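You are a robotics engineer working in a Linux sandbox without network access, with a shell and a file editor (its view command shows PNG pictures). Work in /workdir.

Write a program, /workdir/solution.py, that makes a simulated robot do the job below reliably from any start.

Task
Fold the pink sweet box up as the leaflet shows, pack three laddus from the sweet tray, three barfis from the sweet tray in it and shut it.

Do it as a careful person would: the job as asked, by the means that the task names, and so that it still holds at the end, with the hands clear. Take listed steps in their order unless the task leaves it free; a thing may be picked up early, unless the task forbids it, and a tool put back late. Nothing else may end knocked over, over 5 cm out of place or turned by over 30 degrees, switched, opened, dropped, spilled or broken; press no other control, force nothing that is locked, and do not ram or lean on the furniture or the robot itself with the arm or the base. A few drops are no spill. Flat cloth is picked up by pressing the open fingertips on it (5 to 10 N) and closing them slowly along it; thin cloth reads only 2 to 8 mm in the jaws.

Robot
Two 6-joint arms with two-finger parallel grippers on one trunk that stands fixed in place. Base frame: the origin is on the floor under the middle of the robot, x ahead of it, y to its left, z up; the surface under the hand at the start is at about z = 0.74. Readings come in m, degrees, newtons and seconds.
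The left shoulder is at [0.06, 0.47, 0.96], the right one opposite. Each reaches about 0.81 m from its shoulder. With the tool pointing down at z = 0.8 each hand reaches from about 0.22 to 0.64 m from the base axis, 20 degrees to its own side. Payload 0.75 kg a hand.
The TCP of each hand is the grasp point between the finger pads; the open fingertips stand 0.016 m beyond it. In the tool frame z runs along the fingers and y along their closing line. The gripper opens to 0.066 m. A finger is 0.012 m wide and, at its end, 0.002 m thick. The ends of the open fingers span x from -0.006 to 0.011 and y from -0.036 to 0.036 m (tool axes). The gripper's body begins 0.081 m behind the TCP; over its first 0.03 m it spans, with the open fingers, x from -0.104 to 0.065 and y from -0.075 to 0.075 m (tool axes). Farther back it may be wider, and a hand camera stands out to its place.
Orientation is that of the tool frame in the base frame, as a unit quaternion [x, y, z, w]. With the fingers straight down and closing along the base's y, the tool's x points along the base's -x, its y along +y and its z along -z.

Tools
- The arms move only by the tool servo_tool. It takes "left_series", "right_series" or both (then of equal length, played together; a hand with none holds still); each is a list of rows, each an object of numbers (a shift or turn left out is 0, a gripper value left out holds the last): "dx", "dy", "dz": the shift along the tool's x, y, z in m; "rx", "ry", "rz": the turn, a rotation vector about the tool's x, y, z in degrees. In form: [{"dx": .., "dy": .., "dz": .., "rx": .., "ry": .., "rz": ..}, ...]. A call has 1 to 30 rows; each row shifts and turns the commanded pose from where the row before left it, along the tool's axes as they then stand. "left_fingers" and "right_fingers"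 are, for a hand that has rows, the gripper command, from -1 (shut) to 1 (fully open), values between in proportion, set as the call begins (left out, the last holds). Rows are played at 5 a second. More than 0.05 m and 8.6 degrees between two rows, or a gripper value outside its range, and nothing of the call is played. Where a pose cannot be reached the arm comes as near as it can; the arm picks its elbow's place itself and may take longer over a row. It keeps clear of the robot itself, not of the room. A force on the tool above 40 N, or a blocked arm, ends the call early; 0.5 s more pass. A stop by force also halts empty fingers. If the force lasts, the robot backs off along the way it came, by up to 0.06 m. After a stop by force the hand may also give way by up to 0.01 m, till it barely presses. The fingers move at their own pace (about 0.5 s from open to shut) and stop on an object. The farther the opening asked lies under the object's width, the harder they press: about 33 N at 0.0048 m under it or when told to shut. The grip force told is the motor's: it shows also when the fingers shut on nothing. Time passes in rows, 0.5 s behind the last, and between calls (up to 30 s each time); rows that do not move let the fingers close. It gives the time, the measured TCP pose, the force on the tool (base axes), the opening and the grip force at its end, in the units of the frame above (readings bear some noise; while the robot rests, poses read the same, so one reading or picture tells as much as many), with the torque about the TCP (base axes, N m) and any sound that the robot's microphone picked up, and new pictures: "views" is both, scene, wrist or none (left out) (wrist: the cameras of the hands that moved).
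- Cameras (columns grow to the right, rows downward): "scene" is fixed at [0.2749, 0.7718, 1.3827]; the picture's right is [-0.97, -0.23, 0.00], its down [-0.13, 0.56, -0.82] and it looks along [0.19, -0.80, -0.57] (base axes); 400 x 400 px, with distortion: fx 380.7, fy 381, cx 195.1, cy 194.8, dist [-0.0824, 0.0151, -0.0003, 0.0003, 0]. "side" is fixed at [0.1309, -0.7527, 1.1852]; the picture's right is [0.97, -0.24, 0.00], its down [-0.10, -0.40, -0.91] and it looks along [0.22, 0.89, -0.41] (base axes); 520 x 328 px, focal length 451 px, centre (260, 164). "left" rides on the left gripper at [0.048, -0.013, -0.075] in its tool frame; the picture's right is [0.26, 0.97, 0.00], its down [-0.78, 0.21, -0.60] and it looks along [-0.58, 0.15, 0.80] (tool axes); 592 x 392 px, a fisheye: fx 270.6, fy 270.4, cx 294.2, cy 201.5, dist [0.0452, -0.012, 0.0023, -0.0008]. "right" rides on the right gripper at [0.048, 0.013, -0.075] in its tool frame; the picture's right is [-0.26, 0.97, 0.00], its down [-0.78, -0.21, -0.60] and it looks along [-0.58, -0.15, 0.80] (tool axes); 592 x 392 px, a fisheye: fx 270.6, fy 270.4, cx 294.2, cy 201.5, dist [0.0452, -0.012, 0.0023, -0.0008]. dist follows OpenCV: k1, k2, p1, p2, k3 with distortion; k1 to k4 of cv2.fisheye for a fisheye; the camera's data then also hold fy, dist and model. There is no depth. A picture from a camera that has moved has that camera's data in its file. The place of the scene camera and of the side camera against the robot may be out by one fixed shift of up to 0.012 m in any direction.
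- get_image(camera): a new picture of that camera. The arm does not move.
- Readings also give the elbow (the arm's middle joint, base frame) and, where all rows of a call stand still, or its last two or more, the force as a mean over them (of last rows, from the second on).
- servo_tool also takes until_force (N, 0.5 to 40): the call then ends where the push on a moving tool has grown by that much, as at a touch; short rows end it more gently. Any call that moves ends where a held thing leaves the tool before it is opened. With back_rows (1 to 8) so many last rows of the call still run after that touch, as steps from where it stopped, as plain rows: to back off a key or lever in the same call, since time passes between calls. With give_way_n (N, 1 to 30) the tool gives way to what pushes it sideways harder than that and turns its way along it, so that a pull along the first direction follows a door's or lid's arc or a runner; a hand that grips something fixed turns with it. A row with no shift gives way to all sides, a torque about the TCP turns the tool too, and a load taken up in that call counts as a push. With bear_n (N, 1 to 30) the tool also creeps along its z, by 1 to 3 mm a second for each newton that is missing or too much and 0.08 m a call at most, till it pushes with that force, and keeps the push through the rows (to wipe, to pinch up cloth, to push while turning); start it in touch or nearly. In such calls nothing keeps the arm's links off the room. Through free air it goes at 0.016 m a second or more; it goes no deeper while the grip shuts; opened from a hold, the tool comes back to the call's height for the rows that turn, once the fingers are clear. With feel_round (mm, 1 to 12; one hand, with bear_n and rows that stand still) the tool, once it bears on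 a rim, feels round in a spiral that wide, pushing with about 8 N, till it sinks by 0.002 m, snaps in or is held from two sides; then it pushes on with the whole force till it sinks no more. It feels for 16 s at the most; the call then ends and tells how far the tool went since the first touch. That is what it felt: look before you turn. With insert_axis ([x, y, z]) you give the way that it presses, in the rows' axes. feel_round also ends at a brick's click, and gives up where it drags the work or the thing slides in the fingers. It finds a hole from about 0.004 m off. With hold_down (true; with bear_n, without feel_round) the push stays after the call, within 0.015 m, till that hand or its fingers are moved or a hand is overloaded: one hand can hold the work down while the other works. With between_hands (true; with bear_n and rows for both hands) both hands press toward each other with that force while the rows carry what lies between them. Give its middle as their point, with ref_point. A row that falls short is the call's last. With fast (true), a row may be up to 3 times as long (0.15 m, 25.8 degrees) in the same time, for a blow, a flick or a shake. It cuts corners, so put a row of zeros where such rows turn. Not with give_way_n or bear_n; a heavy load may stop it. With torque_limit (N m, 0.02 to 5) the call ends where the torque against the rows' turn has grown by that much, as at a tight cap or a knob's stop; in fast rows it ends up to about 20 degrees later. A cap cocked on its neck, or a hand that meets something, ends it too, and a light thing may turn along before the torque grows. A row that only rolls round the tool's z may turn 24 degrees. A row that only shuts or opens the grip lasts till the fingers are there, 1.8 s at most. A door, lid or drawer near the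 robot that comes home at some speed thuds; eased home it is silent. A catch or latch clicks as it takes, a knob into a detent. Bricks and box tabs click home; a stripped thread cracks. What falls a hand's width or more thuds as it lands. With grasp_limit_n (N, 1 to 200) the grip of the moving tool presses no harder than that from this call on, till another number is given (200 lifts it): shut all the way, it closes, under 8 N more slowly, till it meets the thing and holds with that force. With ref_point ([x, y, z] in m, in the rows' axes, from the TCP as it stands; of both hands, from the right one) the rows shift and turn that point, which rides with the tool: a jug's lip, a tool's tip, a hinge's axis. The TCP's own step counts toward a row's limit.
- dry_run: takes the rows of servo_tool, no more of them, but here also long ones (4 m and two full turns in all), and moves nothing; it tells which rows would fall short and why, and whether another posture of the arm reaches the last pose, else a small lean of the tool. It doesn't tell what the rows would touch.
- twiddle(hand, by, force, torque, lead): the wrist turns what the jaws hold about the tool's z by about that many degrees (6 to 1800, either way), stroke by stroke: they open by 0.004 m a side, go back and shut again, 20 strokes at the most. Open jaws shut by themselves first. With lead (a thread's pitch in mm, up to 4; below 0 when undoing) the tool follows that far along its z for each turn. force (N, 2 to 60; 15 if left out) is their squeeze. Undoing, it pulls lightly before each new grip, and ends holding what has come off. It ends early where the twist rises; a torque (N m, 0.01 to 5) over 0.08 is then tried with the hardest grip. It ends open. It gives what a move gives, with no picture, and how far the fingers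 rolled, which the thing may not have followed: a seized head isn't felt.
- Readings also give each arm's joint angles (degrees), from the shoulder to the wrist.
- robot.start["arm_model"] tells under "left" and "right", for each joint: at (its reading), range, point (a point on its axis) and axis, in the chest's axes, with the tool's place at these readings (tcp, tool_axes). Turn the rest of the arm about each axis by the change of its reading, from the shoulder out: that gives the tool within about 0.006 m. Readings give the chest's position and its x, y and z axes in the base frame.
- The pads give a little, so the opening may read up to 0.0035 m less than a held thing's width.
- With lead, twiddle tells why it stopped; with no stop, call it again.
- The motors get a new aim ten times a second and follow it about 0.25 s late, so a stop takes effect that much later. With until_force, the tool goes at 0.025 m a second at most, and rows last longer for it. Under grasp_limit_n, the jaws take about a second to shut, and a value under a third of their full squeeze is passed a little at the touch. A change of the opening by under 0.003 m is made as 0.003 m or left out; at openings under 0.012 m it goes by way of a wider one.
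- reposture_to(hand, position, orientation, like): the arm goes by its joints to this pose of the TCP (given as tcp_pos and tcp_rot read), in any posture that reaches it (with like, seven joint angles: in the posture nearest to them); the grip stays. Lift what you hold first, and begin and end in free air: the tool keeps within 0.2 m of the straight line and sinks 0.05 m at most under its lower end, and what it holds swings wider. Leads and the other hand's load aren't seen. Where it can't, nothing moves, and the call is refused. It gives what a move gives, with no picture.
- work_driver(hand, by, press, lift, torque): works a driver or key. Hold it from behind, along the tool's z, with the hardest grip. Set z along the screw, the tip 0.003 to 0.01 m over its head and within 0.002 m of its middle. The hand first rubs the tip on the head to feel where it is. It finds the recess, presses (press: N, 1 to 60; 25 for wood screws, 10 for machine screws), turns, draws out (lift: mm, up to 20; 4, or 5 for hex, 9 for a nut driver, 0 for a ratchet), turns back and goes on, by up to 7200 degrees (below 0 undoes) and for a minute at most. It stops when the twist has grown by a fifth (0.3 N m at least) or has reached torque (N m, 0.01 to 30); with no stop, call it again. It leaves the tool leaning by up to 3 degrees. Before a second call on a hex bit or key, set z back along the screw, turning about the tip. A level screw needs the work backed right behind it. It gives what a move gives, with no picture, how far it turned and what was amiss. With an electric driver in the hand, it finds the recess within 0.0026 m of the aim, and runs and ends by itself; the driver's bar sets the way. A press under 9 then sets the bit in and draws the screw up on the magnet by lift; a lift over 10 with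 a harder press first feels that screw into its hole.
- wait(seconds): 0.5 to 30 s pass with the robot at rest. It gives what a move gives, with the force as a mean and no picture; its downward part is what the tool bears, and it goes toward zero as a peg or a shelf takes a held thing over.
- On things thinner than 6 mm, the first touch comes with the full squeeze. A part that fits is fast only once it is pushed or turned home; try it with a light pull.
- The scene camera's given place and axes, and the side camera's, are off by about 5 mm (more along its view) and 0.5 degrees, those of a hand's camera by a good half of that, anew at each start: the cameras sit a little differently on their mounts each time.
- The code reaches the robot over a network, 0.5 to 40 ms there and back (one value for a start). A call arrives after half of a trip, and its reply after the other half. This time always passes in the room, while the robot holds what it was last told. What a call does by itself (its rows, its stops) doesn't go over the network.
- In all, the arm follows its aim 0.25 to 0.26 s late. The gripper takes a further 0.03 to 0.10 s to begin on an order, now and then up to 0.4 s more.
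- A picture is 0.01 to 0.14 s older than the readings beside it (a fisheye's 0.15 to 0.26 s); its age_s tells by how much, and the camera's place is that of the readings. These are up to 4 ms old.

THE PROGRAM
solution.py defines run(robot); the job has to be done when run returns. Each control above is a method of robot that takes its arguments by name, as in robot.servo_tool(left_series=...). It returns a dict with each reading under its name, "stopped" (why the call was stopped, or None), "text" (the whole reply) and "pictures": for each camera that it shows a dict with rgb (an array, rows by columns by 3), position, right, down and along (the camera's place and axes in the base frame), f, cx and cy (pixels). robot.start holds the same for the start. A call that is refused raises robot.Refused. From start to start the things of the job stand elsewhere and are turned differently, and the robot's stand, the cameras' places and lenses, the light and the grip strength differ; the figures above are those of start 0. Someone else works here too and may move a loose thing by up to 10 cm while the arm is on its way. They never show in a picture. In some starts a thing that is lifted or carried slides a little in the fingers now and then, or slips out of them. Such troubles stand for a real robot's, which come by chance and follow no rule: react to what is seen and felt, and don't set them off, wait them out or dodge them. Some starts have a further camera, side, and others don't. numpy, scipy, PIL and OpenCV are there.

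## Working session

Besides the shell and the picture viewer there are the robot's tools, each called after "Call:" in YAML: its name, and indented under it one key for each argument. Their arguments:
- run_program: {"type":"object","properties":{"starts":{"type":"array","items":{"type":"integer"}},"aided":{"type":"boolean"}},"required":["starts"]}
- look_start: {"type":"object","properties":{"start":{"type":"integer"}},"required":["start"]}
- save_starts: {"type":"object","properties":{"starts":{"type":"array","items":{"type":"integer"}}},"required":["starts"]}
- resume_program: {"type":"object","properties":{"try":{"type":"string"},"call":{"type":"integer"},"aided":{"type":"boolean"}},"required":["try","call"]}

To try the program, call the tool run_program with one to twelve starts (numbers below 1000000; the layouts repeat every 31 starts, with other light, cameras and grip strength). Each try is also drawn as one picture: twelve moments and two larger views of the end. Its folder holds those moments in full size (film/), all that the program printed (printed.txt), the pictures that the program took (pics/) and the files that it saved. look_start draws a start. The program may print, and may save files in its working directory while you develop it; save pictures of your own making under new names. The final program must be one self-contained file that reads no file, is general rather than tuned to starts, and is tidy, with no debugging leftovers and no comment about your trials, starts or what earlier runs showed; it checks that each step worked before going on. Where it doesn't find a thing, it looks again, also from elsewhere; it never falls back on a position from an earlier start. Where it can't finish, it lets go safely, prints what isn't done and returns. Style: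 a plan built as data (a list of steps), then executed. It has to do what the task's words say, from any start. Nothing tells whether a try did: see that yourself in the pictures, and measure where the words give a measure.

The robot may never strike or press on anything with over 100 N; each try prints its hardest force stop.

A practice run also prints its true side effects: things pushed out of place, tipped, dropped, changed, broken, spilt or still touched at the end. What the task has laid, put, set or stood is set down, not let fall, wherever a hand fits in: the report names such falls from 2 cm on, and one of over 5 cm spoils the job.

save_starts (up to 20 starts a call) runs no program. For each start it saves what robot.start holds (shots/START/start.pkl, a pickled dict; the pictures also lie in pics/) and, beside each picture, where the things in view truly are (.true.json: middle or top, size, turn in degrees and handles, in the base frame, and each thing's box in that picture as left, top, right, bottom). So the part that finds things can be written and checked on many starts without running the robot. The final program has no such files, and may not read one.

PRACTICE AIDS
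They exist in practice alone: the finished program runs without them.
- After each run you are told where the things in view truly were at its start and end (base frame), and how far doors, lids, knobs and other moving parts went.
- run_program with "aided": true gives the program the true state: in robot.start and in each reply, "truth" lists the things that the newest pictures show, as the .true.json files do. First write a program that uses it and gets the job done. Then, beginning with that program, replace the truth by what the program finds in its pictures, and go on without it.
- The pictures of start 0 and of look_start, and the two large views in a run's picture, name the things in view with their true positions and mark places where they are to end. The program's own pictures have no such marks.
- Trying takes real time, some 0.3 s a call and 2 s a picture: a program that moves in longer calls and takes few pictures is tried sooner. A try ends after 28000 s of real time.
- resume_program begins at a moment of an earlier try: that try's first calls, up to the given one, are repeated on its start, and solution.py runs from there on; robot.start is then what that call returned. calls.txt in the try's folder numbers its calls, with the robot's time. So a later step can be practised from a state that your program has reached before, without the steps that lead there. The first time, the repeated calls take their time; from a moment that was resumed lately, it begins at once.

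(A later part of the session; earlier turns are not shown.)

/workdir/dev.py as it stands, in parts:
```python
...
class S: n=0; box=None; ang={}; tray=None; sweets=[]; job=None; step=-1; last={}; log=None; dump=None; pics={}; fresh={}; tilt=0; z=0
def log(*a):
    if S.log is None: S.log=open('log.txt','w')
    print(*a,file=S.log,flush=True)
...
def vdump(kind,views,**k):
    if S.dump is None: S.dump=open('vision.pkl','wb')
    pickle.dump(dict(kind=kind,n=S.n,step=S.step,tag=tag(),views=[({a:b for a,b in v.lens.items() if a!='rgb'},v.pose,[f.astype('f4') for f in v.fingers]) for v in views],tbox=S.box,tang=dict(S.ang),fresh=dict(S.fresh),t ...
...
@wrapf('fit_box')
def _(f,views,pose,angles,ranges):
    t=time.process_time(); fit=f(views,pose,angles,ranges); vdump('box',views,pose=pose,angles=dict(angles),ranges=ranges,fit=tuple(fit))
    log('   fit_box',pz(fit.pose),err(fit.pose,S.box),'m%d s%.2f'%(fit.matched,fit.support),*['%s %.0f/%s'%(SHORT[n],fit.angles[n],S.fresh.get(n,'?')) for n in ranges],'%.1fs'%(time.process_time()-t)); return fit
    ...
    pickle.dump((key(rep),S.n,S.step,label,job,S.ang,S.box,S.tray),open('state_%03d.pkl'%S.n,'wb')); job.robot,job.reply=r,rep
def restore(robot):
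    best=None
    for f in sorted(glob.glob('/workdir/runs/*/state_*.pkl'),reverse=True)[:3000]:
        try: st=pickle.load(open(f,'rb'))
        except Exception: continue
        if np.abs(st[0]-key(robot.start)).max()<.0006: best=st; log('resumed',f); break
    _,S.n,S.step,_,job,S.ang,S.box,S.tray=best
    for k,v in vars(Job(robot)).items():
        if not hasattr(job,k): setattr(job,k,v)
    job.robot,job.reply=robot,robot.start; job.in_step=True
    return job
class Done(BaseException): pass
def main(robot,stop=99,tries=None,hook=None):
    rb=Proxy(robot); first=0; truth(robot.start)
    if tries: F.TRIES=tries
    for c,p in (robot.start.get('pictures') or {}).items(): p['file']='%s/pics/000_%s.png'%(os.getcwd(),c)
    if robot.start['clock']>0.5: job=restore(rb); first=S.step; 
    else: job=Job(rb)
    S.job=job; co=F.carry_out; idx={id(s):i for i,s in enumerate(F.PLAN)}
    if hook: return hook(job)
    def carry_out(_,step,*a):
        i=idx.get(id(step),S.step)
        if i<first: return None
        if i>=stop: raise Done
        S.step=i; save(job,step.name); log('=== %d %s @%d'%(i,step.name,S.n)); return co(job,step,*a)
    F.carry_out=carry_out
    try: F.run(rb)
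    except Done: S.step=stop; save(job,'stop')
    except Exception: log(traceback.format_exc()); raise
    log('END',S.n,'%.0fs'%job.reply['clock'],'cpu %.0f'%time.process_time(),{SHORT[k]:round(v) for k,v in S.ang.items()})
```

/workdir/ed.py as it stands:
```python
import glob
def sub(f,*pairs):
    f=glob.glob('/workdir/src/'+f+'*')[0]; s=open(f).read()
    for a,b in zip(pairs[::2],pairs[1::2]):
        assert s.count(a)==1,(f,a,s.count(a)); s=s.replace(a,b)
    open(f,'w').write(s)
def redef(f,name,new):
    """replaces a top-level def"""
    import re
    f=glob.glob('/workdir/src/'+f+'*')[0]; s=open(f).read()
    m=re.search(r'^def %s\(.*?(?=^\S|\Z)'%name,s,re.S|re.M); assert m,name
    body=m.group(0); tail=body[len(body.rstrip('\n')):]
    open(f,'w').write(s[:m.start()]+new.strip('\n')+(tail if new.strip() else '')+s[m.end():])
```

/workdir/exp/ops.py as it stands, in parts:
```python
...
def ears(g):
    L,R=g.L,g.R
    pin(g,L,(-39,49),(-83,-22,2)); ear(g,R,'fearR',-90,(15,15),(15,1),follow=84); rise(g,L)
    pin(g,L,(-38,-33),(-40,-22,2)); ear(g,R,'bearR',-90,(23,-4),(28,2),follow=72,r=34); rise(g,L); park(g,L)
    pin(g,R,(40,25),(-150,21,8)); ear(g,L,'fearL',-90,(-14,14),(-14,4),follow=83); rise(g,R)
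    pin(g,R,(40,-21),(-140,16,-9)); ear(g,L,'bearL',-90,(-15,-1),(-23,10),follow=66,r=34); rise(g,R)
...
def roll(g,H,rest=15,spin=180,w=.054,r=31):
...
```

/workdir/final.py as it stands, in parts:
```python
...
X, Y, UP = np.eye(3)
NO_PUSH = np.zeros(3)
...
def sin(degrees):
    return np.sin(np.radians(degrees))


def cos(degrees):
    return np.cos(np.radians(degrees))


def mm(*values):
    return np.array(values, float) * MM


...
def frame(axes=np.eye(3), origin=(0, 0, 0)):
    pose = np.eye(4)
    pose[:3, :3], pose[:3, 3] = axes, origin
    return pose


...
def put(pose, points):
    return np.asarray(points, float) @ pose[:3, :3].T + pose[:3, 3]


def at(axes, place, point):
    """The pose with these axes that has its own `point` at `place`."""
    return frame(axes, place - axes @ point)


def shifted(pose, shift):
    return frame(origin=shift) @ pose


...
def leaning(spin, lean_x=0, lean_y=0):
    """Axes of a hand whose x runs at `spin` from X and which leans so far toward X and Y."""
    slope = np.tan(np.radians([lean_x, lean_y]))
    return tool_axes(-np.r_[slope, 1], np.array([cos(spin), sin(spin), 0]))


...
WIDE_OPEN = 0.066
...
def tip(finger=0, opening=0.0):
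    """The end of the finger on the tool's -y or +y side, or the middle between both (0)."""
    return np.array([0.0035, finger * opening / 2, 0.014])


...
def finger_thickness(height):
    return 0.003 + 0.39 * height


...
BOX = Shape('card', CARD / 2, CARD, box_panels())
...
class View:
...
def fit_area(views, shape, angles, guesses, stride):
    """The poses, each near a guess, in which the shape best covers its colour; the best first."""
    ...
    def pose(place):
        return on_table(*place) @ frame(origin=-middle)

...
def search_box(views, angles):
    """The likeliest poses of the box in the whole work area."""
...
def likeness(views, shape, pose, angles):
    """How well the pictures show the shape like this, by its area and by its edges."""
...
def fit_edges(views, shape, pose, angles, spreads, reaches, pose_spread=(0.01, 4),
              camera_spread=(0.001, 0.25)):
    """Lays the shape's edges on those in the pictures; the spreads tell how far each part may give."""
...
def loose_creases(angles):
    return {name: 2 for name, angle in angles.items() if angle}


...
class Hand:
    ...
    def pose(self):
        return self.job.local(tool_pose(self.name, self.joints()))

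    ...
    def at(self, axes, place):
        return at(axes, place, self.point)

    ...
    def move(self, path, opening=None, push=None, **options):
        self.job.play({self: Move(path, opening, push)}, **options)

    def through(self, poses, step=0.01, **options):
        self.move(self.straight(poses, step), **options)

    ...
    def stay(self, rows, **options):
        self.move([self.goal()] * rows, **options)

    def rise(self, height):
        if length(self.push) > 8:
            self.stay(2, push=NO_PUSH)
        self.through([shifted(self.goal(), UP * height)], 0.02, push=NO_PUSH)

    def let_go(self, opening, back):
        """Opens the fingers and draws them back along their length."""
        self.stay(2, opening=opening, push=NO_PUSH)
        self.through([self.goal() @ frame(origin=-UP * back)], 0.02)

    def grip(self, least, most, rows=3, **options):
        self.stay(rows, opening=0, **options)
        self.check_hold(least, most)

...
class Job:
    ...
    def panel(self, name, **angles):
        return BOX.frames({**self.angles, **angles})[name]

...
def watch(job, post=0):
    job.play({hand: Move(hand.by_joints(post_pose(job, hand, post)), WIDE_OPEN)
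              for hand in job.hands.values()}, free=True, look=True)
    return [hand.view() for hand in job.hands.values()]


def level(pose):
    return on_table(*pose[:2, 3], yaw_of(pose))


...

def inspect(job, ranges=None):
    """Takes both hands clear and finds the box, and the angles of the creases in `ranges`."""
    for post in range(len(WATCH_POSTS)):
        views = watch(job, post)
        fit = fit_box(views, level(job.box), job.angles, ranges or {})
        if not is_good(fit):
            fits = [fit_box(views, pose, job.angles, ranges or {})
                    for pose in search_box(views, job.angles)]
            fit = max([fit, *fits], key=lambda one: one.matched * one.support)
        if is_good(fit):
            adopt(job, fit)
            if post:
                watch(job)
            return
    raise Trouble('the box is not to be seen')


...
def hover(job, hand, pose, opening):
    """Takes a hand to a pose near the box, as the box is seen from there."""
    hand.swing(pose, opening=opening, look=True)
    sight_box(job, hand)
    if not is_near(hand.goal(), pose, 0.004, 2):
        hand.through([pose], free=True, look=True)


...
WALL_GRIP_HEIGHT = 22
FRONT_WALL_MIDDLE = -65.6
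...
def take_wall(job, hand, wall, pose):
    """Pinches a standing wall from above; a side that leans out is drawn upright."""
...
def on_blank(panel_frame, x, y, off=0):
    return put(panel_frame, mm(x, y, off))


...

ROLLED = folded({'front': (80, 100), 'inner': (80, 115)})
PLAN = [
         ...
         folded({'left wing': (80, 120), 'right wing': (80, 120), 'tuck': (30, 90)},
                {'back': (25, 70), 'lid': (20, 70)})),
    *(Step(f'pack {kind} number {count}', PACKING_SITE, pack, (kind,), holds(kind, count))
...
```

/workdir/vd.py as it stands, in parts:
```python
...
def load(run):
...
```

Call:
resume_program:
  try: "053_start0"
  call: 183
  aided: true

```text
start 0: the program crashed; ended at 505 s after 23 calls; force stops 0; side effects: sweet box front is still touched; sweet box inner is still touched; sweet box left side is still touched; picture: runs/059_start0/film.png
truly, at the start (base frame, m): pink sweet box middle [0.381, 0.105, 0.741], turned -58.0 degrees; laddu middle [0.314, -0.228, 0.76], turned -97.0 degrees; pink sweet box inside top [0.383, 0.106, 0.743], turned -58.0 degrees; laddu middle [0.464, -0.22, 0.76], turned -177.0 degrees; laddu middle [0.389, -0.224, 0.76], turned -137.0 degrees; barfi middle [0.46, -0.144, 0.754], turned 89.0 degrees; barfi middle [0.385, -0.148, 0.754], turned 94.0 degrees; barfi middle [0.31, -0.152, 0.754], turned 99.0 degrees; sweet tray middle [0.387, -0.186, 0.747], turned 93.0 degrees; pink sweet box front wall middle [0.304, 0.056, 0.741], turned to -0.0 degrees (shut 90.0, open 0.0); pink sweet box wall top middle [0.282, 0.043, 0.741], turned to -0.0 degrees (shut 90.0, open 0.0); pink sweet box inner wall middle [0.26, 0.029, 0.741], turned to 0.0 degrees (shut 90.0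, open 0.0); pink sweet box left front ear middle [0.241, 0.152, 0.741], turned to -0.0 degrees (shut 90.0, open 0.0); pink sweet box left side middle [0.321, 0.202, 0.741], turned to 0.0 degrees (shut 90.0, open 0.0); pink sweet box right front ear middle [0.362, -0.041, 0.741], turned to -0.0 degrees (shut 90.0, open 0.0); pink sweet box right side middle [0.442, 0.008, 0.741], turned to 0.0 degrees (shut 90.0, open 0.0)
truly, at the end (base frame, m): pink sweet box middle [0.342, 0.127, 0.741], turned -24.0 degrees; laddu middle [0.312, -0.226, 0.76], turned -98.0 degrees; pink sweet box inside top [0.343, 0.128, 0.743], turned -24.0 degrees; laddu middle [0.462, -0.222, 0.76], turned -179.0 degrees; laddu middle [0.387, -0.224, 0.76], turned -138.0 degrees; barfi middle [0.46, -0.146, 0.754], turned 88.0 degrees; barfi middle [0.385, -0.148, 0.754], turned 93.0 degrees; barfi middle [0.31, -0.15, 0.754], turned 98.0 degrees; pink sweet box wall top middle [0.315, 0.066, 0.788], turned to 69.8 degrees (shut 90.0, open 0.0); pink sweet box inner wall middle [0.317, 0.069, 0.767], turned to 110.3 degrees (shut 90.0, open 0.0); pink sweet box front wall middle [0.314, 0.063, 0.764], turned to 90.0 degrees (shut 90.0, open 0.0); pink sweet box left side middle [0.259, 0.163, 0.764], turned to 91.9 degrees (shut 90.0, open 0.0); pink sweet box left back ear middle [0.311, 0.218, 0.763], turned to 78.1 degrees (shut 90.0, open 0.0); pink sweet box right front ear middle [0.373, 0.041, 0.765], turned to 89.6 degrees (shut 90.0, open 0.0); pink sweet box left front ear middle [0.258, 0.092, 0.763], turned to 89.6 degrees (shut 90.0, open 0.0); pink sweet box back wall middle [0.379, 0.21, 0.742], turned to 0.0 degrees (shut 90.0, open 0.0)
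truly, parts that move: pink sweet box front wall turns from 90 (shut) to 0 (open) degrees: -0 at the start, -0 to 90 on the way, 90 at the end; pink sweet box wall top turns from 90 (shut) to 0 (open) degrees: -0 at the start, -0 to 98 on the way, 69.8 at the end; pink sweet box inner wall turns from 90 (shut) to 0 (open) degrees: 0 at the start, 0 to 110.7 on the way, 110.3 at the end; pink sweet box left front ear turns from 90 (shut) to 0 (open) degrees: -0 at the start, -0 to 89.8 on the way, 89.6 at the end; pink sweet box left side turns from 90 (shut) to 0 (open) degrees: 0 at the start, 0 to 92 on the way, 91.9 at the end; pink sweet box right front ear turns from 90 (shut) to 0 (open) degrees: -0 at the start, -0 to 94.9 on the way, 89.6 at the end; pink sweet box right side turns from 90 (shut) to 0 (open) degrees: 0 at the start, 0 to 90 on the way, 88.2 at the end; pink sweet box left back ear turns from 90 (shut) to 0 (open) degrees: 81.1 at the start, 78.1 to 81.1 on the way, 78.1 at the end
Traceback (most recent call last):
  File "solution.py", line 3, in run
    def run(robot): dev.main(robot,hook=x1.hook)
                    ~~~~~~~~^^^^^^^^^^^^^^^^^^^^
  File "/workdir/dev.py", line 115, in main
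    if hook: return hook(job)
                    ~~~~^^^^^
  File "/workdir/x1.py", line 11, in hook
    h.move([P(z,2.5),P(z,5)],push=[-UP*22]*2); tell('roll 5'); job.wait(1); tell('')
    ~~~~~~^^^^^^^^^^^^^^^^^^^^^^^^^^^^^^^^^^^
  File "/workdir/final.py", line 786, in move
    self.job.play({self: Move(path, opening, push)}, **options)
    ~~~~~~~~~~~~~^^^^^^^^^^^^^^^^^^^^^^^^^^^^^^^^^^^^^^^^^^^^^^
  File "/workdir/final.py", line 862, in play
    raise Trouble('a pose is out of reach')
final.Trouble: a pose is out of reach
```

```bash
cd /workdir && tail -n +10 $(./last)/log.txt | cut -c1-190
```

```text
190 485s roll_front R26 e2.3,3.3,5.2 F1,-6,3 o53.6/0 [347,128,741,-23] in10 top47 fr88 feR95 feL90 
191 486s roll_front R3 e2.0,3.5,2.3 F1,-3,5 o54.0/1  top79 in13 
192 487s roll_front R2 e1.8,-1.9,-2.7 F-0,-5,5 o40.3/1  top93 in17 fr85 feR89 sR90 
193 488s roll_front R2 e1.6,-1.9,-1.2 F1,-4,7 o40.0/0  top92 in31 
194 489s roll_front R2 e1.1,-0.6,-1.2 F0,-2,2 o33.7/1 [346,127,741,-23] in38 top98 fr88 {'stopped': 'stopped in row 2 (right hand): the held thing left the tool; the commanded pose is now th
195 490s roll_front>renew  
196 491s roll_front>renew  in43 
197 492s roll_front R2 e0.7,-3.2,-7.2 F1,-2,3 o26.6/2  in60 
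198 493s roll_front R1 e-0.4,0.3,-4.1 F0,-1,4 o23.3/8 [345,126,741,-24] 
199 494s  R5 e-2.4,-2.0,-2.8 F-0,-5,-6 o8.1/27 [343,126,744,-24,t1] in110 fr90 top70 
200 496s wait [343,126,744,-24,t2] 
-- squeezed z 17.5 90.0 69.6 110.5 
201 497s  R3 e-1.4,0.4,-1.4 F1,7,-1 o12.2/1 [343,127,741,-24] in105 sR88 
202 499s  R3 e-2.0,-0.6,-5.9 F1,6,-2 o11.8/0 [342,127,741,-24] 
203 500s  R4 e-2.3,-1.4,-2.0 F-1,-3,-7 o8.1/33 [342,127,744,-24,t1] in111 
-- regrip z 28.0 90.0 69.3 110.7 
204 502s  R6 e-2.2,-1.2,-3.5 F0,2,24 o8.1/33 [342,127,741,-24] 
205 504s wait  
-- push z 24.4 90.0 69.4 110.7 
206 505s  R2 e-1.9,7.9,-3.3 F-1,-3,21 o8.1/33  {'right hand out of reach, appro': 'row 1 (row 1: joint 2 at its end (1 is at the shoulder); short by 0.007 m and 1.0 degrees)'}
!! TROUBLE a pose is out of reach 
```

```bash
cd /workdir && cat > x1.py <<'E'
from dev import *
def hook(job):
    h=job.right; h.point=tip(); W=FRONT_WALL_MIDDLE
    P=lambda z,l=0:h.at(leaning(180,0,l),mm(0,W,z))
    def tell(t): log('--',t,'z %.1f'%(put(h.pose(),tip())[2]*1e3),S.ang['front'],S.ang['top'],S.ang['inner'],job.sounds)
    h.stay(4,opening=0,grasp_limit_n=10); tell('light')
    for z in(24,20,16,12):
        h.move([P(z+2),P(z),P(z)],push=[-UP*20]*3,opening=0,grasp_limit_n=10); tell('drag %d'%z)
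    h.stay(2,opening=.025,grasp_limit_n=200); tell('open')
    h.let_go(.025,.06); tell('up'); job.left.let_go(.025,.06); watch(job); tell('end')
E
```

```text
(no output)
```

Call:
resume_program:
  try: "059_start0"
  call: 203
  aided: true

```text
start 0: the program ran to its end; ended at 515 s after 11 calls; force stops 0; side effects: none; picture: runs/060_start0/film.png
truly, at the start (base frame, m): pink sweet box middle [0.381, 0.105, 0.741], turned -58.0 degrees; laddu middle [0.314, -0.228, 0.76], turned -97.0 degrees; pink sweet box inside top [0.383, 0.106, 0.743], turned -58.0 degrees; laddu middle [0.464, -0.22, 0.76], turned -177.0 degrees; laddu middle [0.389, -0.224, 0.76], turned -137.0 degrees; barfi middle [0.46, -0.144, 0.754], turned 89.0 degrees; barfi middle [0.385, -0.148, 0.754], turned 94.0 degrees; barfi middle [0.31, -0.152, 0.754], turned 99.0 degrees; sweet tray middle [0.387, -0.186, 0.747], turned 93.0 degrees; pink sweet box front wall middle [0.304, 0.056, 0.741], turned to -0.0 degrees (shut 90.0, open 0.0); pink sweet box wall top middle [0.282, 0.043, 0.741], turned to -0.0 degrees (shut 90.0, open 0.0); pink sweet box inner wall middle [0.26, 0.029, 0.741], turned to 0.0 degrees (shut 90.0, open 0.0); pink sweet box left front ear middle [0.241, 0.152, 0.741], turned to -0.0 degrees (shut 90.0, open 0.0); pink sweet box left side middle [0.321, 0.202, 0.741], turned to 0.0 degrees (shut 90.0, open 0.0); pink sweet box right front ear middle [0.362, -0.041, 0.741], turned to -0.0 degrees (shut 90.0, open 0.0); pink sweet box right side middle [0.442, 0.008, 0.741], turned to 0.0 degrees (shut 90.0, open 0.0)
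truly, at the end (base frame, m): pink sweet box middle [0.341, 0.127, 0.742], turned -24.0 degrees; laddu middle [0.312, -0.226, 0.76], turned -98.0 degrees; pink sweet box inside top [0.342, 0.129, 0.743], turned -24.0 degrees; laddu middle [0.462, -0.222, 0.76], turned -179.0 degrees; laddu middle [0.387, -0.224, 0.76], turned -138.0 degrees; barfi middle [0.46, -0.146, 0.754], turned 88.0 degrees; barfi middle [0.385, -0.148, 0.754], turned 93.0 degrees; barfi middle [0.31, -0.15, 0.754], turned 98.0 degrees; pink sweet box left back ear middle [0.31, 0.219, 0.763], turned to 78.1 degrees (shut 90.0, open 0.0); pink sweet box left side middle [0.258, 0.164, 0.764], turned to 91.9 degrees (shut 90.0, open 0.0); pink sweet box left lid wing middle [0.32, 0.335, 0.742], turned to 0.4 degrees (shut 90.0, open 0.0); pink sweet box back wall middle [0.378, 0.211, 0.742], turned to -0.0 degrees (shut 90.0, open 0.0); pink sweet box wall top middle [0.314, 0.067, 0.788], turned to 71.1 degrees (shut 90.0, open 0.0); pink sweet box lid middle [0.413, 0.29, 0.742], turned to -0.0 degrees (shut 90.0, open 0.0); pink sweet box right front ear middle [0.372, 0.041, 0.765], turned to 89.6 degrees (shut 90.0, open 0.0); pink sweet box right back ear middle [0.432, 0.166, 0.765], turned to 75.9 degrees (shut 90.0, open 0.0)
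truly, parts that move: pink sweet box front wall turns from 90 (shut) to 0 (open) degrees: -0 at the start, -0 to 90 on the way, 89.7 at the end; pink sweet box wall top turns from 90 (shut) to 0 (open) degrees: -0 at the start, -0 to 98 on the way, 71.1 at the end; pink sweet box inner wall turns from 90 (shut) to 0 (open) degrees: 0 at the start, 0 to 110.7 on the way, 107.5 at the end; pink sweet box left front ear turns from 90 (shut) to 0 (open) degrees: -0 at the start, -0 to 89.8 on the way, 89.6 at the end; pink sweet box left side turns from 90 (shut) to 0 (open) degrees: 0 at the start, 0 to 92 on the way, 91.9 at the end; pink sweet box right front ear turns from 90 (shut) to 0 (open) degrees: -0 at the start, -0 to 94.9 on the way, 89.6 at the end; pink sweet box right side turns from 90 (shut) to 0 (open) degrees: 0 at the start, 0 to 90 on the way, 88.3 at the end; pink sweet box left back ear turns from 90 (shut) to 0 (open) degrees: 81.1 at the start, 78.1 to 81.1 on the way, 78.1 at the end
```

```bash
cd /workdir && cat $(./last)/log.txt | cut -c1-190
```

```text
resumed /workdir/runs/059_start0/state_203.pkl
204 501s  R4 e-1.9,-1.0,-4.3 F1,6,-4 o8.9/11 [342,127,742,-24] 
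-- light z 25.7 90.0 69.3 110.7 
205 503s  R4 e-3.2,-1.9,-8.8 F-0,5,11 o8.9/10 [341,126,741,-24] sR88 
-- drag 24 z 15.2 89.9 70.1 110.0 
206 504s  R3 e-3.1,-1.9,-9.3 F1,4,12 o8.9/10  
-- drag 20 z 10.7 89.9 70.5 109.6 
207 505s  R3 e-3.2,-2.1,-9.3 F-0,5,12 o8.9/9  top71 
-- drag 16 z 6.7 89.9 70.8 109.3 
208 506s  R3 e-3.2,-2.0,-7.3 F-1,1,15 o8.9/9  in109 
-- drag 12 z 4.7 89.9 70.9 109.2 
209 508s  R2 e-3.0,-5.4,-7.0 F-0,-3,20 o23.7/0 [341,127,741,-24] 
-- open z 5.0 89.7 70.7 107.9 
210 509s let_go R2 e-3.0,1.2,-0.0 F0,-1,-0 o24.8/0  
211 510s let_go R3 e-2.6,-1.5,-5.8 F0,1,-1 o24.8/0  
-- up z 66.2 89.7 70.7 107.9 
212 511s let_go L2 e-2.7,-0.1,1.4 F-0,-1,-1 o24.8/0 [341,127,742,-24] in108 
213 512s let_go L3 e-2.1,0.5,0.9 F1,0,-1 o24.8/0  
214 515s watch L12 e-2.6,-0.2,-0.5 F0,0,-2 o65.5/0 R12 e-2.6,0.7,-2.6 F1,2,0 o65.9/0  beR76 
-- end z 217.8 89.7 71.1 107.5 
```

```bash
cd /workdir && head -12 runs/059_start0/log.txt | cut -c1-190; for r in 055 057; do echo; ./st $r 12 12 170 | head -26; done
```

```text
resumed /workdir/runs/058_start0/state_183.pkl
184 470s roll_front>take_wall>hover>swing L14 e0.2,0.3,-2.0 F1,0,0 o37.7/0  feL84 fr15 beR76 
    sight_box (343,128,-23.6) moved -0.6,-1.2,-0.3 err -0.5,2.8,-0.6 m56 s0.93
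185 472s roll_front>take_wall L8 e-0.3,0.4,-0.6 F-2,1,1 o37.7/0  beL80 
186 474s roll_front>take_wall>grip L3 e0.6,0.1,-0.5 F-2,1,1 o1.9/33  sL91 fr13 
187 475s roll_front L2 e1.9,0.5,-1.1 F1,-1,14 o1.9/33 [345,124,741,-24] 
188 477s roll_front>hover>swing R11 e2.2,-0.6,-1.4 F-0,-2,1 o53.6/0 [345,125,741,-24] 
    sight_box (342,126,-22.9) moved -1.1,-1.6,0.6 err -2.7,1.3,1.1 m11 s0.38
189 479s roll_front R5 e0.6,-0.7,-0.6 F-1,-3,2 o53.6/0  
190 485s roll_front R26 e2.3,3.3,5.2 F1,-6,3 o53.6/0 [347,128,741,-23] in10 top47 fr88 feR95 feL90 
191 486s roll_front R3 e2.0,3.5,2.3 F1,-3,5 o54.0/1  top79 in13 
192 487s roll_front R2 e1.8,-1.9,-2.7 F-0,-5,5 o40.3/1  top93 in17 fr85 feR89 sR90 

=== 12 fold up the front wall and roll it in @183
184 470s roll_front>take_wall>hover>swing L14 e0.2,0.3,-2.0 F1,0,0 o37.7/0  feL84 fr15 beR76 
    sight_box (343,128,-23.6) moved -0.6,-1.2,-0.3 err -0.5,2.8,-0.6 m56 s0.93
185 472s roll_front>take_wall L8 e-0.1,0.4,-0.4 F-2,1,1 o37.7/0  
186 474s roll_front>take_wall>grip L3 e0.5,-0.0,-0.5 F-2,1,1 o1.9/33  sL91 beL78 fr13 
187 475s roll_front L2 e1.5,0.5,-1.4 F2,-1,12 o1.9/33 [345,125,741,-24] 
188 477s roll_front>hover>swing R11 e2.6,0.5,-1.2 F0,-1,1 o53.6/0  
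    sight_box (343,126,-23.4) moved -0.5,-1.8,0.2 err -2.1,1.1,0.6 m10 s0.20
189 479s roll_front R5 e-0.3,-1.3,-0.3 F0,-3,1 o53.6/0  
190 485s roll_front R26 e2.7,2.2,5.0 F0,-6,4 o53.6/0 [348,131,741,-22] in12 top56 fr80 feR88 feL89 
191 486s roll_front R3 e2.1,2.5,2.6 F1,-1,5 o54.0/0  top86 in14 feR90 
192 487s roll_front R2 e1.7,-1.6,1.3 F0,-6,9 o41.1/0  top90 in19 feR96 
193 488s roll_front R2 e1.8,0.9,5.1 F0,-6,14 o39.2/4  top85 in31 feR97 sR92 
194 490s roll_front R2 e1.0,-2.0,-5.4 F1,-0,2 o34.8/1 [347,129,741,-23] in71 fr86 top74 feR90 {'stopped': 'stopped in row 2 (right hand): the held thing left the tool; th
195 491s roll_front R1 e-0.2,-2.8,-3.6 F0,3,0 o34.8/1 [345,127,742,-23] in68 
196 492s roll_front R2 e-0.3,-2.4,-2.5 F-2,-3,4 o26.6/1 [344,127,741,-24] in75 top79 
197 493s roll_front R1 e-0.3,-1.5,-1.4 F-0,-3,4 o21.5/2 [344,127,742,-24] in83 fr88 
198 494s roll_front R3 e-0.1,-2.1,-1.8 F-1,-1,3 o21.5/2 [344,126,742,-24] in88 top77 
199 496s roll_front R5 e0.5,-2.2,-1.7 F0,7,-7 o8.1/33 [343,125,743,-24,t1] fr90 in111 top69 sR90 
200 498s roll_front>wait [344,125,743,-24,t1] 
201 499s roll_front>let_go R2 e1.0,4.2,13.2 F0,5,-0 o25.5/2 [343,125,742,-25,t1] in87 fr87 top66 
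202 501s roll_front>let_go R3 e1.7,-0.6,10.7 F-0,0,-1 o24.4/0 [345,127,743,-23,t1] in63 top47 fr51 feR82 
203 502s roll_front>let_go L2 e8.2,-1.2,10.3 F-0,-0,-3 o24.8/0 [347,126,742,-23] sL83 feL85 
204 503s roll_front>let_go L3 e7.2,0.4,9.0 F0,0,-2 o24.8/0 [349,126,742,-23] 
205 506s watch  
   fit_box (351,131,-23.0) err 1.7,4.9,0.0 m509 s0.88 fr 46/? in 36/62.6 2.1s

=== 12 fold up the front wall and roll it in @183
184 470s roll_front>take_wall>hover>swing L14 e0.0,0.7,-2.3 F0,0,0 o37.7/0  feL84 fr15 beR76 
    sight_box (343,128,-23.6) moved -0.7,-1.1,-0.3 err -0.7,3.0,-0.6 m56 s0.91
185 472s roll_front>take_wall L8 e-0.4,-0.4,0.2 F-2,1,1 o37.7/0  
186 474s roll_front>take_wall>grip L3 e0.5,-0.3,0.4 F-2,1,1 o1.9/33 [344,125,742,-24] sL91 fr13 
187 475s roll_front L2 e0.7,-0.1,-0.0 F0,-1,16 o1.9/33 [344,125,741,-24] 
188 477s roll_front>hover>swing R11 e1.6,-0.7,-1.2 F0,-3,1 o53.6/0  
    sight_box (341,125,-23.8) moved -2.0,-2.8,-0.1 err -2.6,0.2,0.2 m14 s0.17
189 479s roll_front R5 e0.6,-0.6,-0.8 F0,-2,2 o53.6/0  
190 485s roll_front R26 e2.3,-0.6,2.5 F-0,-9,3 o53.3/0 [346,128,741,-22] in12 top43 fr91 feR97 feL90 
191 486s roll_front R3 e1.8,1.7,2.1 F1,-7,6 o53.6/0  top67 in25 
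192 487s roll_front R2 e1.4,-1.7,-1.0 F0,-5,6 o40.3/0  top80 in28 fr87 feR92 sR88 
193 488s roll_front R2 e1.6,-1.9,-2.9 F-0,-0,6 o37.7/1  in47 feR90 
194 489s roll_front R2 e1.2,-6.2,-10.3 F1,-3,3 o35.2/2 [345,127,741,-23] in63 top88 
195 490s roll_front R2 e0.9,-4.7,-10.8 F0,0,5 o28.9/2  in68 top92 sR89 
196 492s roll_front R1 e-0.7,-1.2,-7.7 F0,0,6 o23.3/6 [344,125,741,-24] 
197 494s roll_front R7 e-2.9,1.0,-4.9 F-1,3,-0 o22.2/9 [341,123,742,-25] in75 top88 
198 495s roll_front R6 e-3.3,0.5,-2.3 F-1,7,20 o21.5/11 [341,123,741,-25] in79 top85 
199 498s roll_front>wait  
200 500s roll_front R3 e1.3,-0.5,-0.4 F1,-0,-2 o8.1/22 [345,127,743,-23,t1] fr90 in110 top70 
201 500s roll_front>let_go R2 e-0.1,5.4,8.4 F1,2,-1 o25.5/1 [344,126,741,-23] in88 fr88 
202 502s roll_front>let_go R3 e-1.1,-1.5,-4.0 F0,-0,-2 o25.2/0 [343,125,741,-24] in56 top50 fr51 feR83 
203 503s roll_front>let_go L2 e0.7,-0.6,2.2 F-0,0,-2 o24.8/0 [343,126,742,-24] sL83 feL85 
204 504s roll_front>let_go L3 e1.0,-0.5,0.6 F0,0,-2 o24.8/0  
205 507s watch  
   fit_box (345,130,-23.7) err 1.6,4.2,0.3 m513 s0.86 fr 46/? in 33/56.2 2.2s
```

```bash
cd /workdir
grep -n "ranges" src/*.py dev.py dry2.py vd.py | cut -c1-140
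python - <<'E'
from ed import *
redef('d','fit_box','''
def fit_box(views, pose, angles, doubts):
    """The box near `pose`. Each doubt gives (least, most) for creases that open and shut together."""
    angles, doubtful = dict(angles), [name for doubt in doubts for name in doubt]
    spreads = {**loose_creases(angles), **dict.fromkeys(doubtful, 12)}
    pose = fit_area(views, BOX, angles, [pose], 0.008)[0]
    for _ in range(2 if doubts else 1):
        if doubts:
            pose = fit_edges(views, BOX, pose, angles, spreads, (10, 6, 4)).pose
        for doubt in doubts:
            least, most = np.array(list(doubt.values()), float).T
            trials = [{**angles, **dict(zip(doubt, values))}
                      for values in np.linspace(least, most, int((most - least).max() / 5) + 1)]
            angles = max([angles, *trials], key=lambda trial: likeness(views, BOX, pose, trial))
        fit = fit_edges(views, BOX, pose, angles, spreads, (10, 6, 4, 3))
        pose = fit.pose
        angles.update({name: fit.angles[name] for name in doubtful})
    return fit._replace(angles=angles)
''')
sub('f','''def inspect(job, ranges=None):
    """Takes both hands clear and finds the box, and the angles of the creases in `ranges`."""''','''def inspect(job, doubts=()):
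    """Takes both hands clear and finds the box, and the angles of the creases that are in doubt."""''',
'fit = fit_box(views, level(job.box), job.angles, ranges or {})','fit = fit_box(views, level(job.box), job.angles, doubts)',
'''            fits = [fit_box(views, pose, job.angles, ranges or {})
                    for pose in search_box(views, job.angles)]''','''            fits = [fit_box(views, pose, job.angles, doubts) for pose in search_box(views, job.angles)]''')
redef('j','folded','''
def folded(wanted, *doubts):
    """A check that the creases in `wanted`, each with (least, most), are folded so far."""
    alone = [{name: (0, 110)} for name in wanted if not any(name in doubt for doubt in doubts)]

    def check(job):
        inspect(job, (*alone, *doubts))
        return all(least <= job.angles[name] <= most for name, (least, most) in wanted.items())
    return check
''')
sub('j',"ROLLED = folded({'front': (80, 100), 'inner': (80, 115)})","ROLLED = folded({'front': (78, 100), 'inner': (78, 120)}, {'front': (10, 90), 'top': (0, 80), 'inner': (0, 100)})",
"{'back': (25, 70), 'lid': (20, 70)})),","{'back': (25, 70)}, {'lid': (20, 70)})),")
redef('h','roll_front','''
def on_inner(job, front, top, inner, radius):
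    """A place on the face of the inner wall that the fingers push on."""
    return on_blank(job.panel('inner', front=front, top=top, inner=inner), 0, -120.8 - radius, -1.4)


def raise_flat_front(job, hand, finger):
    """The inner finger gets under the end of the flat strip and lays it over the ears."""
    opening, rest = 0.054, job.angles['front']

    def pose(front, top, inner, back=0.0):
        total, depth = front + top + inner, 0.015
        axes = leaning(180, 0, np.interp(total, [15, 45, 180], [-4, -12, -15]))
        if total < 104:
            point = tip(finger, opening) + Y * finger * finger_thickness(depth) - UP * depth
            return at(axes, on_inner(job, front, top, inner, 44) - Y * back, point)
        place = on_inner(job, front, top, inner, np.interp(total, [104, 150], [29, 31]))
        return at(axes, place - mm(0, sin(total), cos(total)) * 1.5, tip(finger, opening + 0.003))

    hand.point = tip(finger, opening)
    hover(job, hand, shifted(pose(rest, 0, 0, 0.014), UP * 0.04), opening)
    hand.through([pose(rest, 0, 0, 0.012)])
    hand.through([pose(*angles) for angles in np.linspace((rest, 0, 0), (92, 42, 14), 13)], 0.008, push=Y * 3)
    hand.through([pose(*angles) for angles in np.linspace((91, 42, 14), (91, 70, 22), 4)[1:]], 0.008,
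                 push=Y * 3 - UP * 5)


def raise_curled_front(job, hand, finger):
    """The outer finger pushes up a front wall that has sprung back from an earlier roll."""
    def pose(front, off=0.0, lean=-30):
        return hand.at(leaning(180, 0, lean), on_blank(job.panel('front', front=front), 0, -102, -1.4 - off))

    hand.point, rest = tip(-finger, WIDE_OPEN), job.angles['front']
    hover(job, hand, pose(rest, 8) @ frame(origin=-UP * 0.06), WIDE_OPEN)
    hand.through([pose(rest, 8)], free=True)
    hand.through([pose(front) for front in np.linspace(rest, 88, 5)], 0.008)
    hand.through([pose(88, 2, -24)], opening=0.052)


def roll_front(job):
    """Raises the front wall, rolls the inner wall over the ears and wipes its tabs into their slots.

    The left hand holds the left side upright meanwhile, as a stop for the wall.
    """
    hand, finger = job.right, np.sign(leaning(180)[1, 1])

    def on_wall(height):
        return hand.at(leaning(180), mm(0, FRONT_WALL_MIDDLE, height))

    take_wall(job, job.left, 'left side', at(leaning(-90, 3, 32), mm(-91, 25, WALL_GRIP_HEIGHT), tip()))
    job.angles['left side'] = 90
    job.left.stay(2, push=-UP * 12)
    (raise_flat_front if job.angles['inner'] < 25 else raise_curled_front)(job, hand, finger)
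    for total in (190, 205, 220, 235, 247):
        top, lean = np.interp(total, [180, 225], [70, 90]), np.interp(total, [200, 262], [-15, 0])
        place = on_inner(job, 90, top, total - 90 - top, np.interp(total, [180, 240], [31, 33]))
        opening = (place[1] + 0.0704) / cos(lean)
        hand.point = tip(finger, opening)
        hand.through([hand.at(leaning(180, 0, lean), place)], 0.006, opening=opening,
                     push=-UP * np.interp(total, [190, 235], [7, 10]))
    hand.point = tip()
    hand.move([on_wall(16)] * 5, opening=0)
    job.angles.update({'front': 90, 'top': 74, 'inner': 105, 'left side': 88, 'right side': 88,
                       'left front ear': 89, 'right front ear': 89})
    hand.stay(2, opening=0.012)
    hand.through([on_wall(34)], 0.005, push=NO_PUSH)
    hand.grip(0.005, 0.012, 4)
    hand.stay(3, opening=0, push=-UP * 8, grasp_limit_n=11)
    hand.through([on_wall(26)] * 3, 0.003, opening=0, push=-UP * 19)
    hand.stay(3, opening=0.032, grasp_limit_n=200)
    hand.rise(0.06)
    job.left.let_go(0.025, 0.06)
''')
s=open('dev.py').read()
s=s.replace("def _(f,views,pose,angles,ranges):\n    t=time.process_time(); fit=f(views,pose,angles,ranges); vdump('box',views,pose=pose,angles=dict(angles),ranges=ranges,fit=tuple(fit))","def _(f,views,pose,angles,doubts):\n    t=time.process_time(); fit=f(views,pose,angles,doubts); vdump('box',views,pose=pose,angles=dict(angles),doubts=doubts,fit=tuple(fit)); ranges=[n for d in doubts for n in d]")
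s=s.replace("def restore(robot):\n    best=None\n    for f in sorted(glob.glob('/workdir/runs/*/state_*.pkl'),reverse=True)[:3000]:","def restore(robot,load=None):\n    best=pickle.load(open('/workdir/runs/'+load,'rb')) if load else None\n    for f in [] if load else sorted(glob.glob('/workdir/runs/*/state_*.pkl'),reverse=True)[:3000]:")
s=s.replace("job.in_step=True\n    return job","job.in_step=not load\n    return job")
s=s.replace("def main(robot,stop=99,tries=None,hook=None):","def main(robot,stop=99,tries=None,hook=None,load=None,n=0,pre=None,step=None):")
s=s.replace("job=restore(rb); first=S.step; ","job=restore(rb,load); first=S.step if step is None else step; S.n=n or S.n")
s=s.replace("    if hook: return hook(job)","    if hook: return hook(job)\n    if pre: pre(job)")
open('dev.py','w').write(s)
E
./stub "tries=2,stop=15,load='058_start0/state_183.pkl',n=206,pre=lambda j:dev.ROLLED(j)"
```

```text
src/d_vision.py:239:def fit_box(views, pose, angles, ranges):
src/d_vision.py:240:    """The box near `pose`; `ranges` gives (least, most) for the creases whose angles are in doubt."""
src/d_vision.py:242:    spreads = {**loose_creases(angles), **dict.fromkeys(ranges, 12)}
src/d_vision.py:244:    for _ in range(2 if ranges else 1):
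src/d_vision.py:245:        if ranges:
src/d_vision.py:247:        for name, (least, most) in ranges.items():
src/d_vision.py:252:        angles.update({name: fit.angles[name] for name in ranges})
src/f_looking.py:55:def inspect(job, ranges=None):
src/f_looking.py:56:    """Takes both hands clear and finds the box, and the angles of the creases in `ranges`."""
src/f_looking.py:59:        fit = fit_box(views, level(job.box), job.angles, ranges or {})
src/f_looking.py:61:            fits = [fit_box(views, pose, job.angles, ranges or {})
dev.py:61:def _(f,views,pose,angles,ranges):
dev.py:62:    t=time.process_time(); fit=f(views,pose,angles,ranges); vdump('box',views,pose=pose,angles=dict(angles),ranges=ranges,fit=tupl
dev.py:63:    log('   fit_box',pz(fit.pose),err(fit.pose,S.box),'m%d s%.2f'%(fit.matched,fit.support),*['%s %.0f/%s'%(SHORT[n],fit.angles[n]
```

Call:
resume_program:
  try: "058_start0"
  call: 206
  aided: true

```text
start 0: the program ran to its end; ended at 609 s after 66 calls; force stops 0; side effects: none; picture: runs/061_start0/film.png
truly, at the start (base frame, m): pink sweet box middle [0.381, 0.105, 0.741], turned -58.0 degrees; laddu middle [0.314, -0.228, 0.76], turned -97.0 degrees; pink sweet box inside top [0.383, 0.106, 0.743], turned -58.0 degrees; laddu middle [0.464, -0.22, 0.76], turned -177.0 degrees; laddu middle [0.389, -0.224, 0.76], turned -137.0 degrees; barfi middle [0.46, -0.144, 0.754], turned 89.0 degrees; barfi middle [0.385, -0.148, 0.754], turned 94.0 degrees; barfi middle [0.31, -0.152, 0.754], turned 99.0 degrees; sweet tray middle [0.387, -0.186, 0.747], turned 93.0 degrees; pink sweet box front wall middle [0.304, 0.056, 0.741], turned to -0.0 degrees (shut 90.0, open 0.0); pink sweet box wall top middle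 [0.282, 0.043, 0.741], turned to -0.0 degrees (shut 90.0, open 0.0); pink sweet box inner wall middle [0.26, 0.029, 0.741], turned to 0.0 degrees (shut 90.0, open 0.0); pink sweet box left front ear middle [0.241, 0.152, 0.741], turned to -0.0 degrees (shut 90.0, open 0.0); pink sweet box left side middle [0.321, 0.202, 0.741], turned to 0.0 degrees (shut 90.0, open 0.0); pink sweet box right front ear middle [0.362, -0.041, 0.741], turned to -0.0 degrees (shut 90.0, open 0.0); pink sweet box right side middle [0.442, 0.008, 0.741], turned to 0.0 degrees (shut 90.0, open 0.0)
truly, at the end (base frame, m): pink sweet box middle [0.339, 0.124, 0.742], turned -20.0 degrees; laddu middle [0.312, -0.226, 0.76], turned -98.0 degrees; pink sweet box inside top [0.339, 0.126, 0.743], turned -20.0 degrees; laddu middle [0.462, -0.222, 0.76], turned -179.0 degrees; laddu middle [0.387, -0.224, 0.76], turned -138.0 degrees; barfi middle [0.46, -0.146, 0.754], turned 88.0 degrees; barfi middle [0.385, -0.148, 0.754], turned 93.0 degrees; barfi middle [0.31, -0.15, 0.754], turned 98.0 degrees; pink sweet box left back ear middle [0.298, 0.219, 0.767], turned to 69.4 degrees (shut 90.0, open 0.0); pink sweet box wall top middle [0.306, 0.034, 0.781], turned to 43.5 degrees (shut 90.0, open 0.0); pink sweet box inner wall middle [0.313, 0.054, 0.79], turned to 68.3 degrees (shut 90.0, open 0.0); pink sweet box left side middle [0.25, 0.157, 0.764], turned to 82.7 degrees (shut 90.0, open 0.0); pink sweet box back wall middle [0.37, 0.21, 0.742], turned to -0.0 degrees (shut 90.0, open 0.0); pink sweet box left lid wing middle [0.304, 0.33, 0.742], turned to 0.5 degrees (shut 90.0, open 0.0); pink sweet box lid middle [0.4, 0.291, 0.741], turned to -0.0 degrees (shut 90.0, open 0.0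); pink sweet box right back ear middle [0.429, 0.168, 0.767], turned to 75.7 degrees (shut 90.0, open 0.0)
truly, parts that move: pink sweet box front wall turns from 90 (shut) to 0 (open) degrees: -0 at the start, -0 to 90.7 on the way, 52.2 at the end; pink sweet box wall top turns from 90 (shut) to 0 (open) degrees: -0 at the start, -0 to 78.8 on the way, 43.5 at the end; pink sweet box inner wall turns from 90 (shut) to 0 (open) degrees: 0 at the start, 0 to 115.5 on the way, 68.3 at the end; pink sweet box left front ear turns from 90 (shut) to 0 (open) degrees: -0 at the start, -0 to 91.5 on the way, 84.6 at the end; pink sweet box left side turns from 90 (shut) to 0 (open) degrees: 0 at the start, 0 to 92 on the way, 82.7 at the end; pink sweet box right front ear turns from 90 (shut) to 0 (open) degrees: -0 at the start, -0 to 97.8 on the way, 82.5 at the end; pink sweet box right side turns from 90 (shut) to 0 (open) degrees: 0 at the start, 0 to 89.4 on the way, 87.8 at the end; pink sweet box left back ear turns from 90 (shut) to 0 (open) degrees: 81.1 at the start, 69.4 to 81.1 on the way, 69.4 at the end
Could not fold up the front wall and roll it in: it does not look right afterwards.
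Not done: fold up the front wall and roll it in; lock the front wall; fold up the back wall; fold the lid's flaps; pack laddu number 1; pack laddu number 2; pack laddu number 3; pack barfi number 1; pack barfi number 2; pack barfi number 3; shut the box; put the tray back
```

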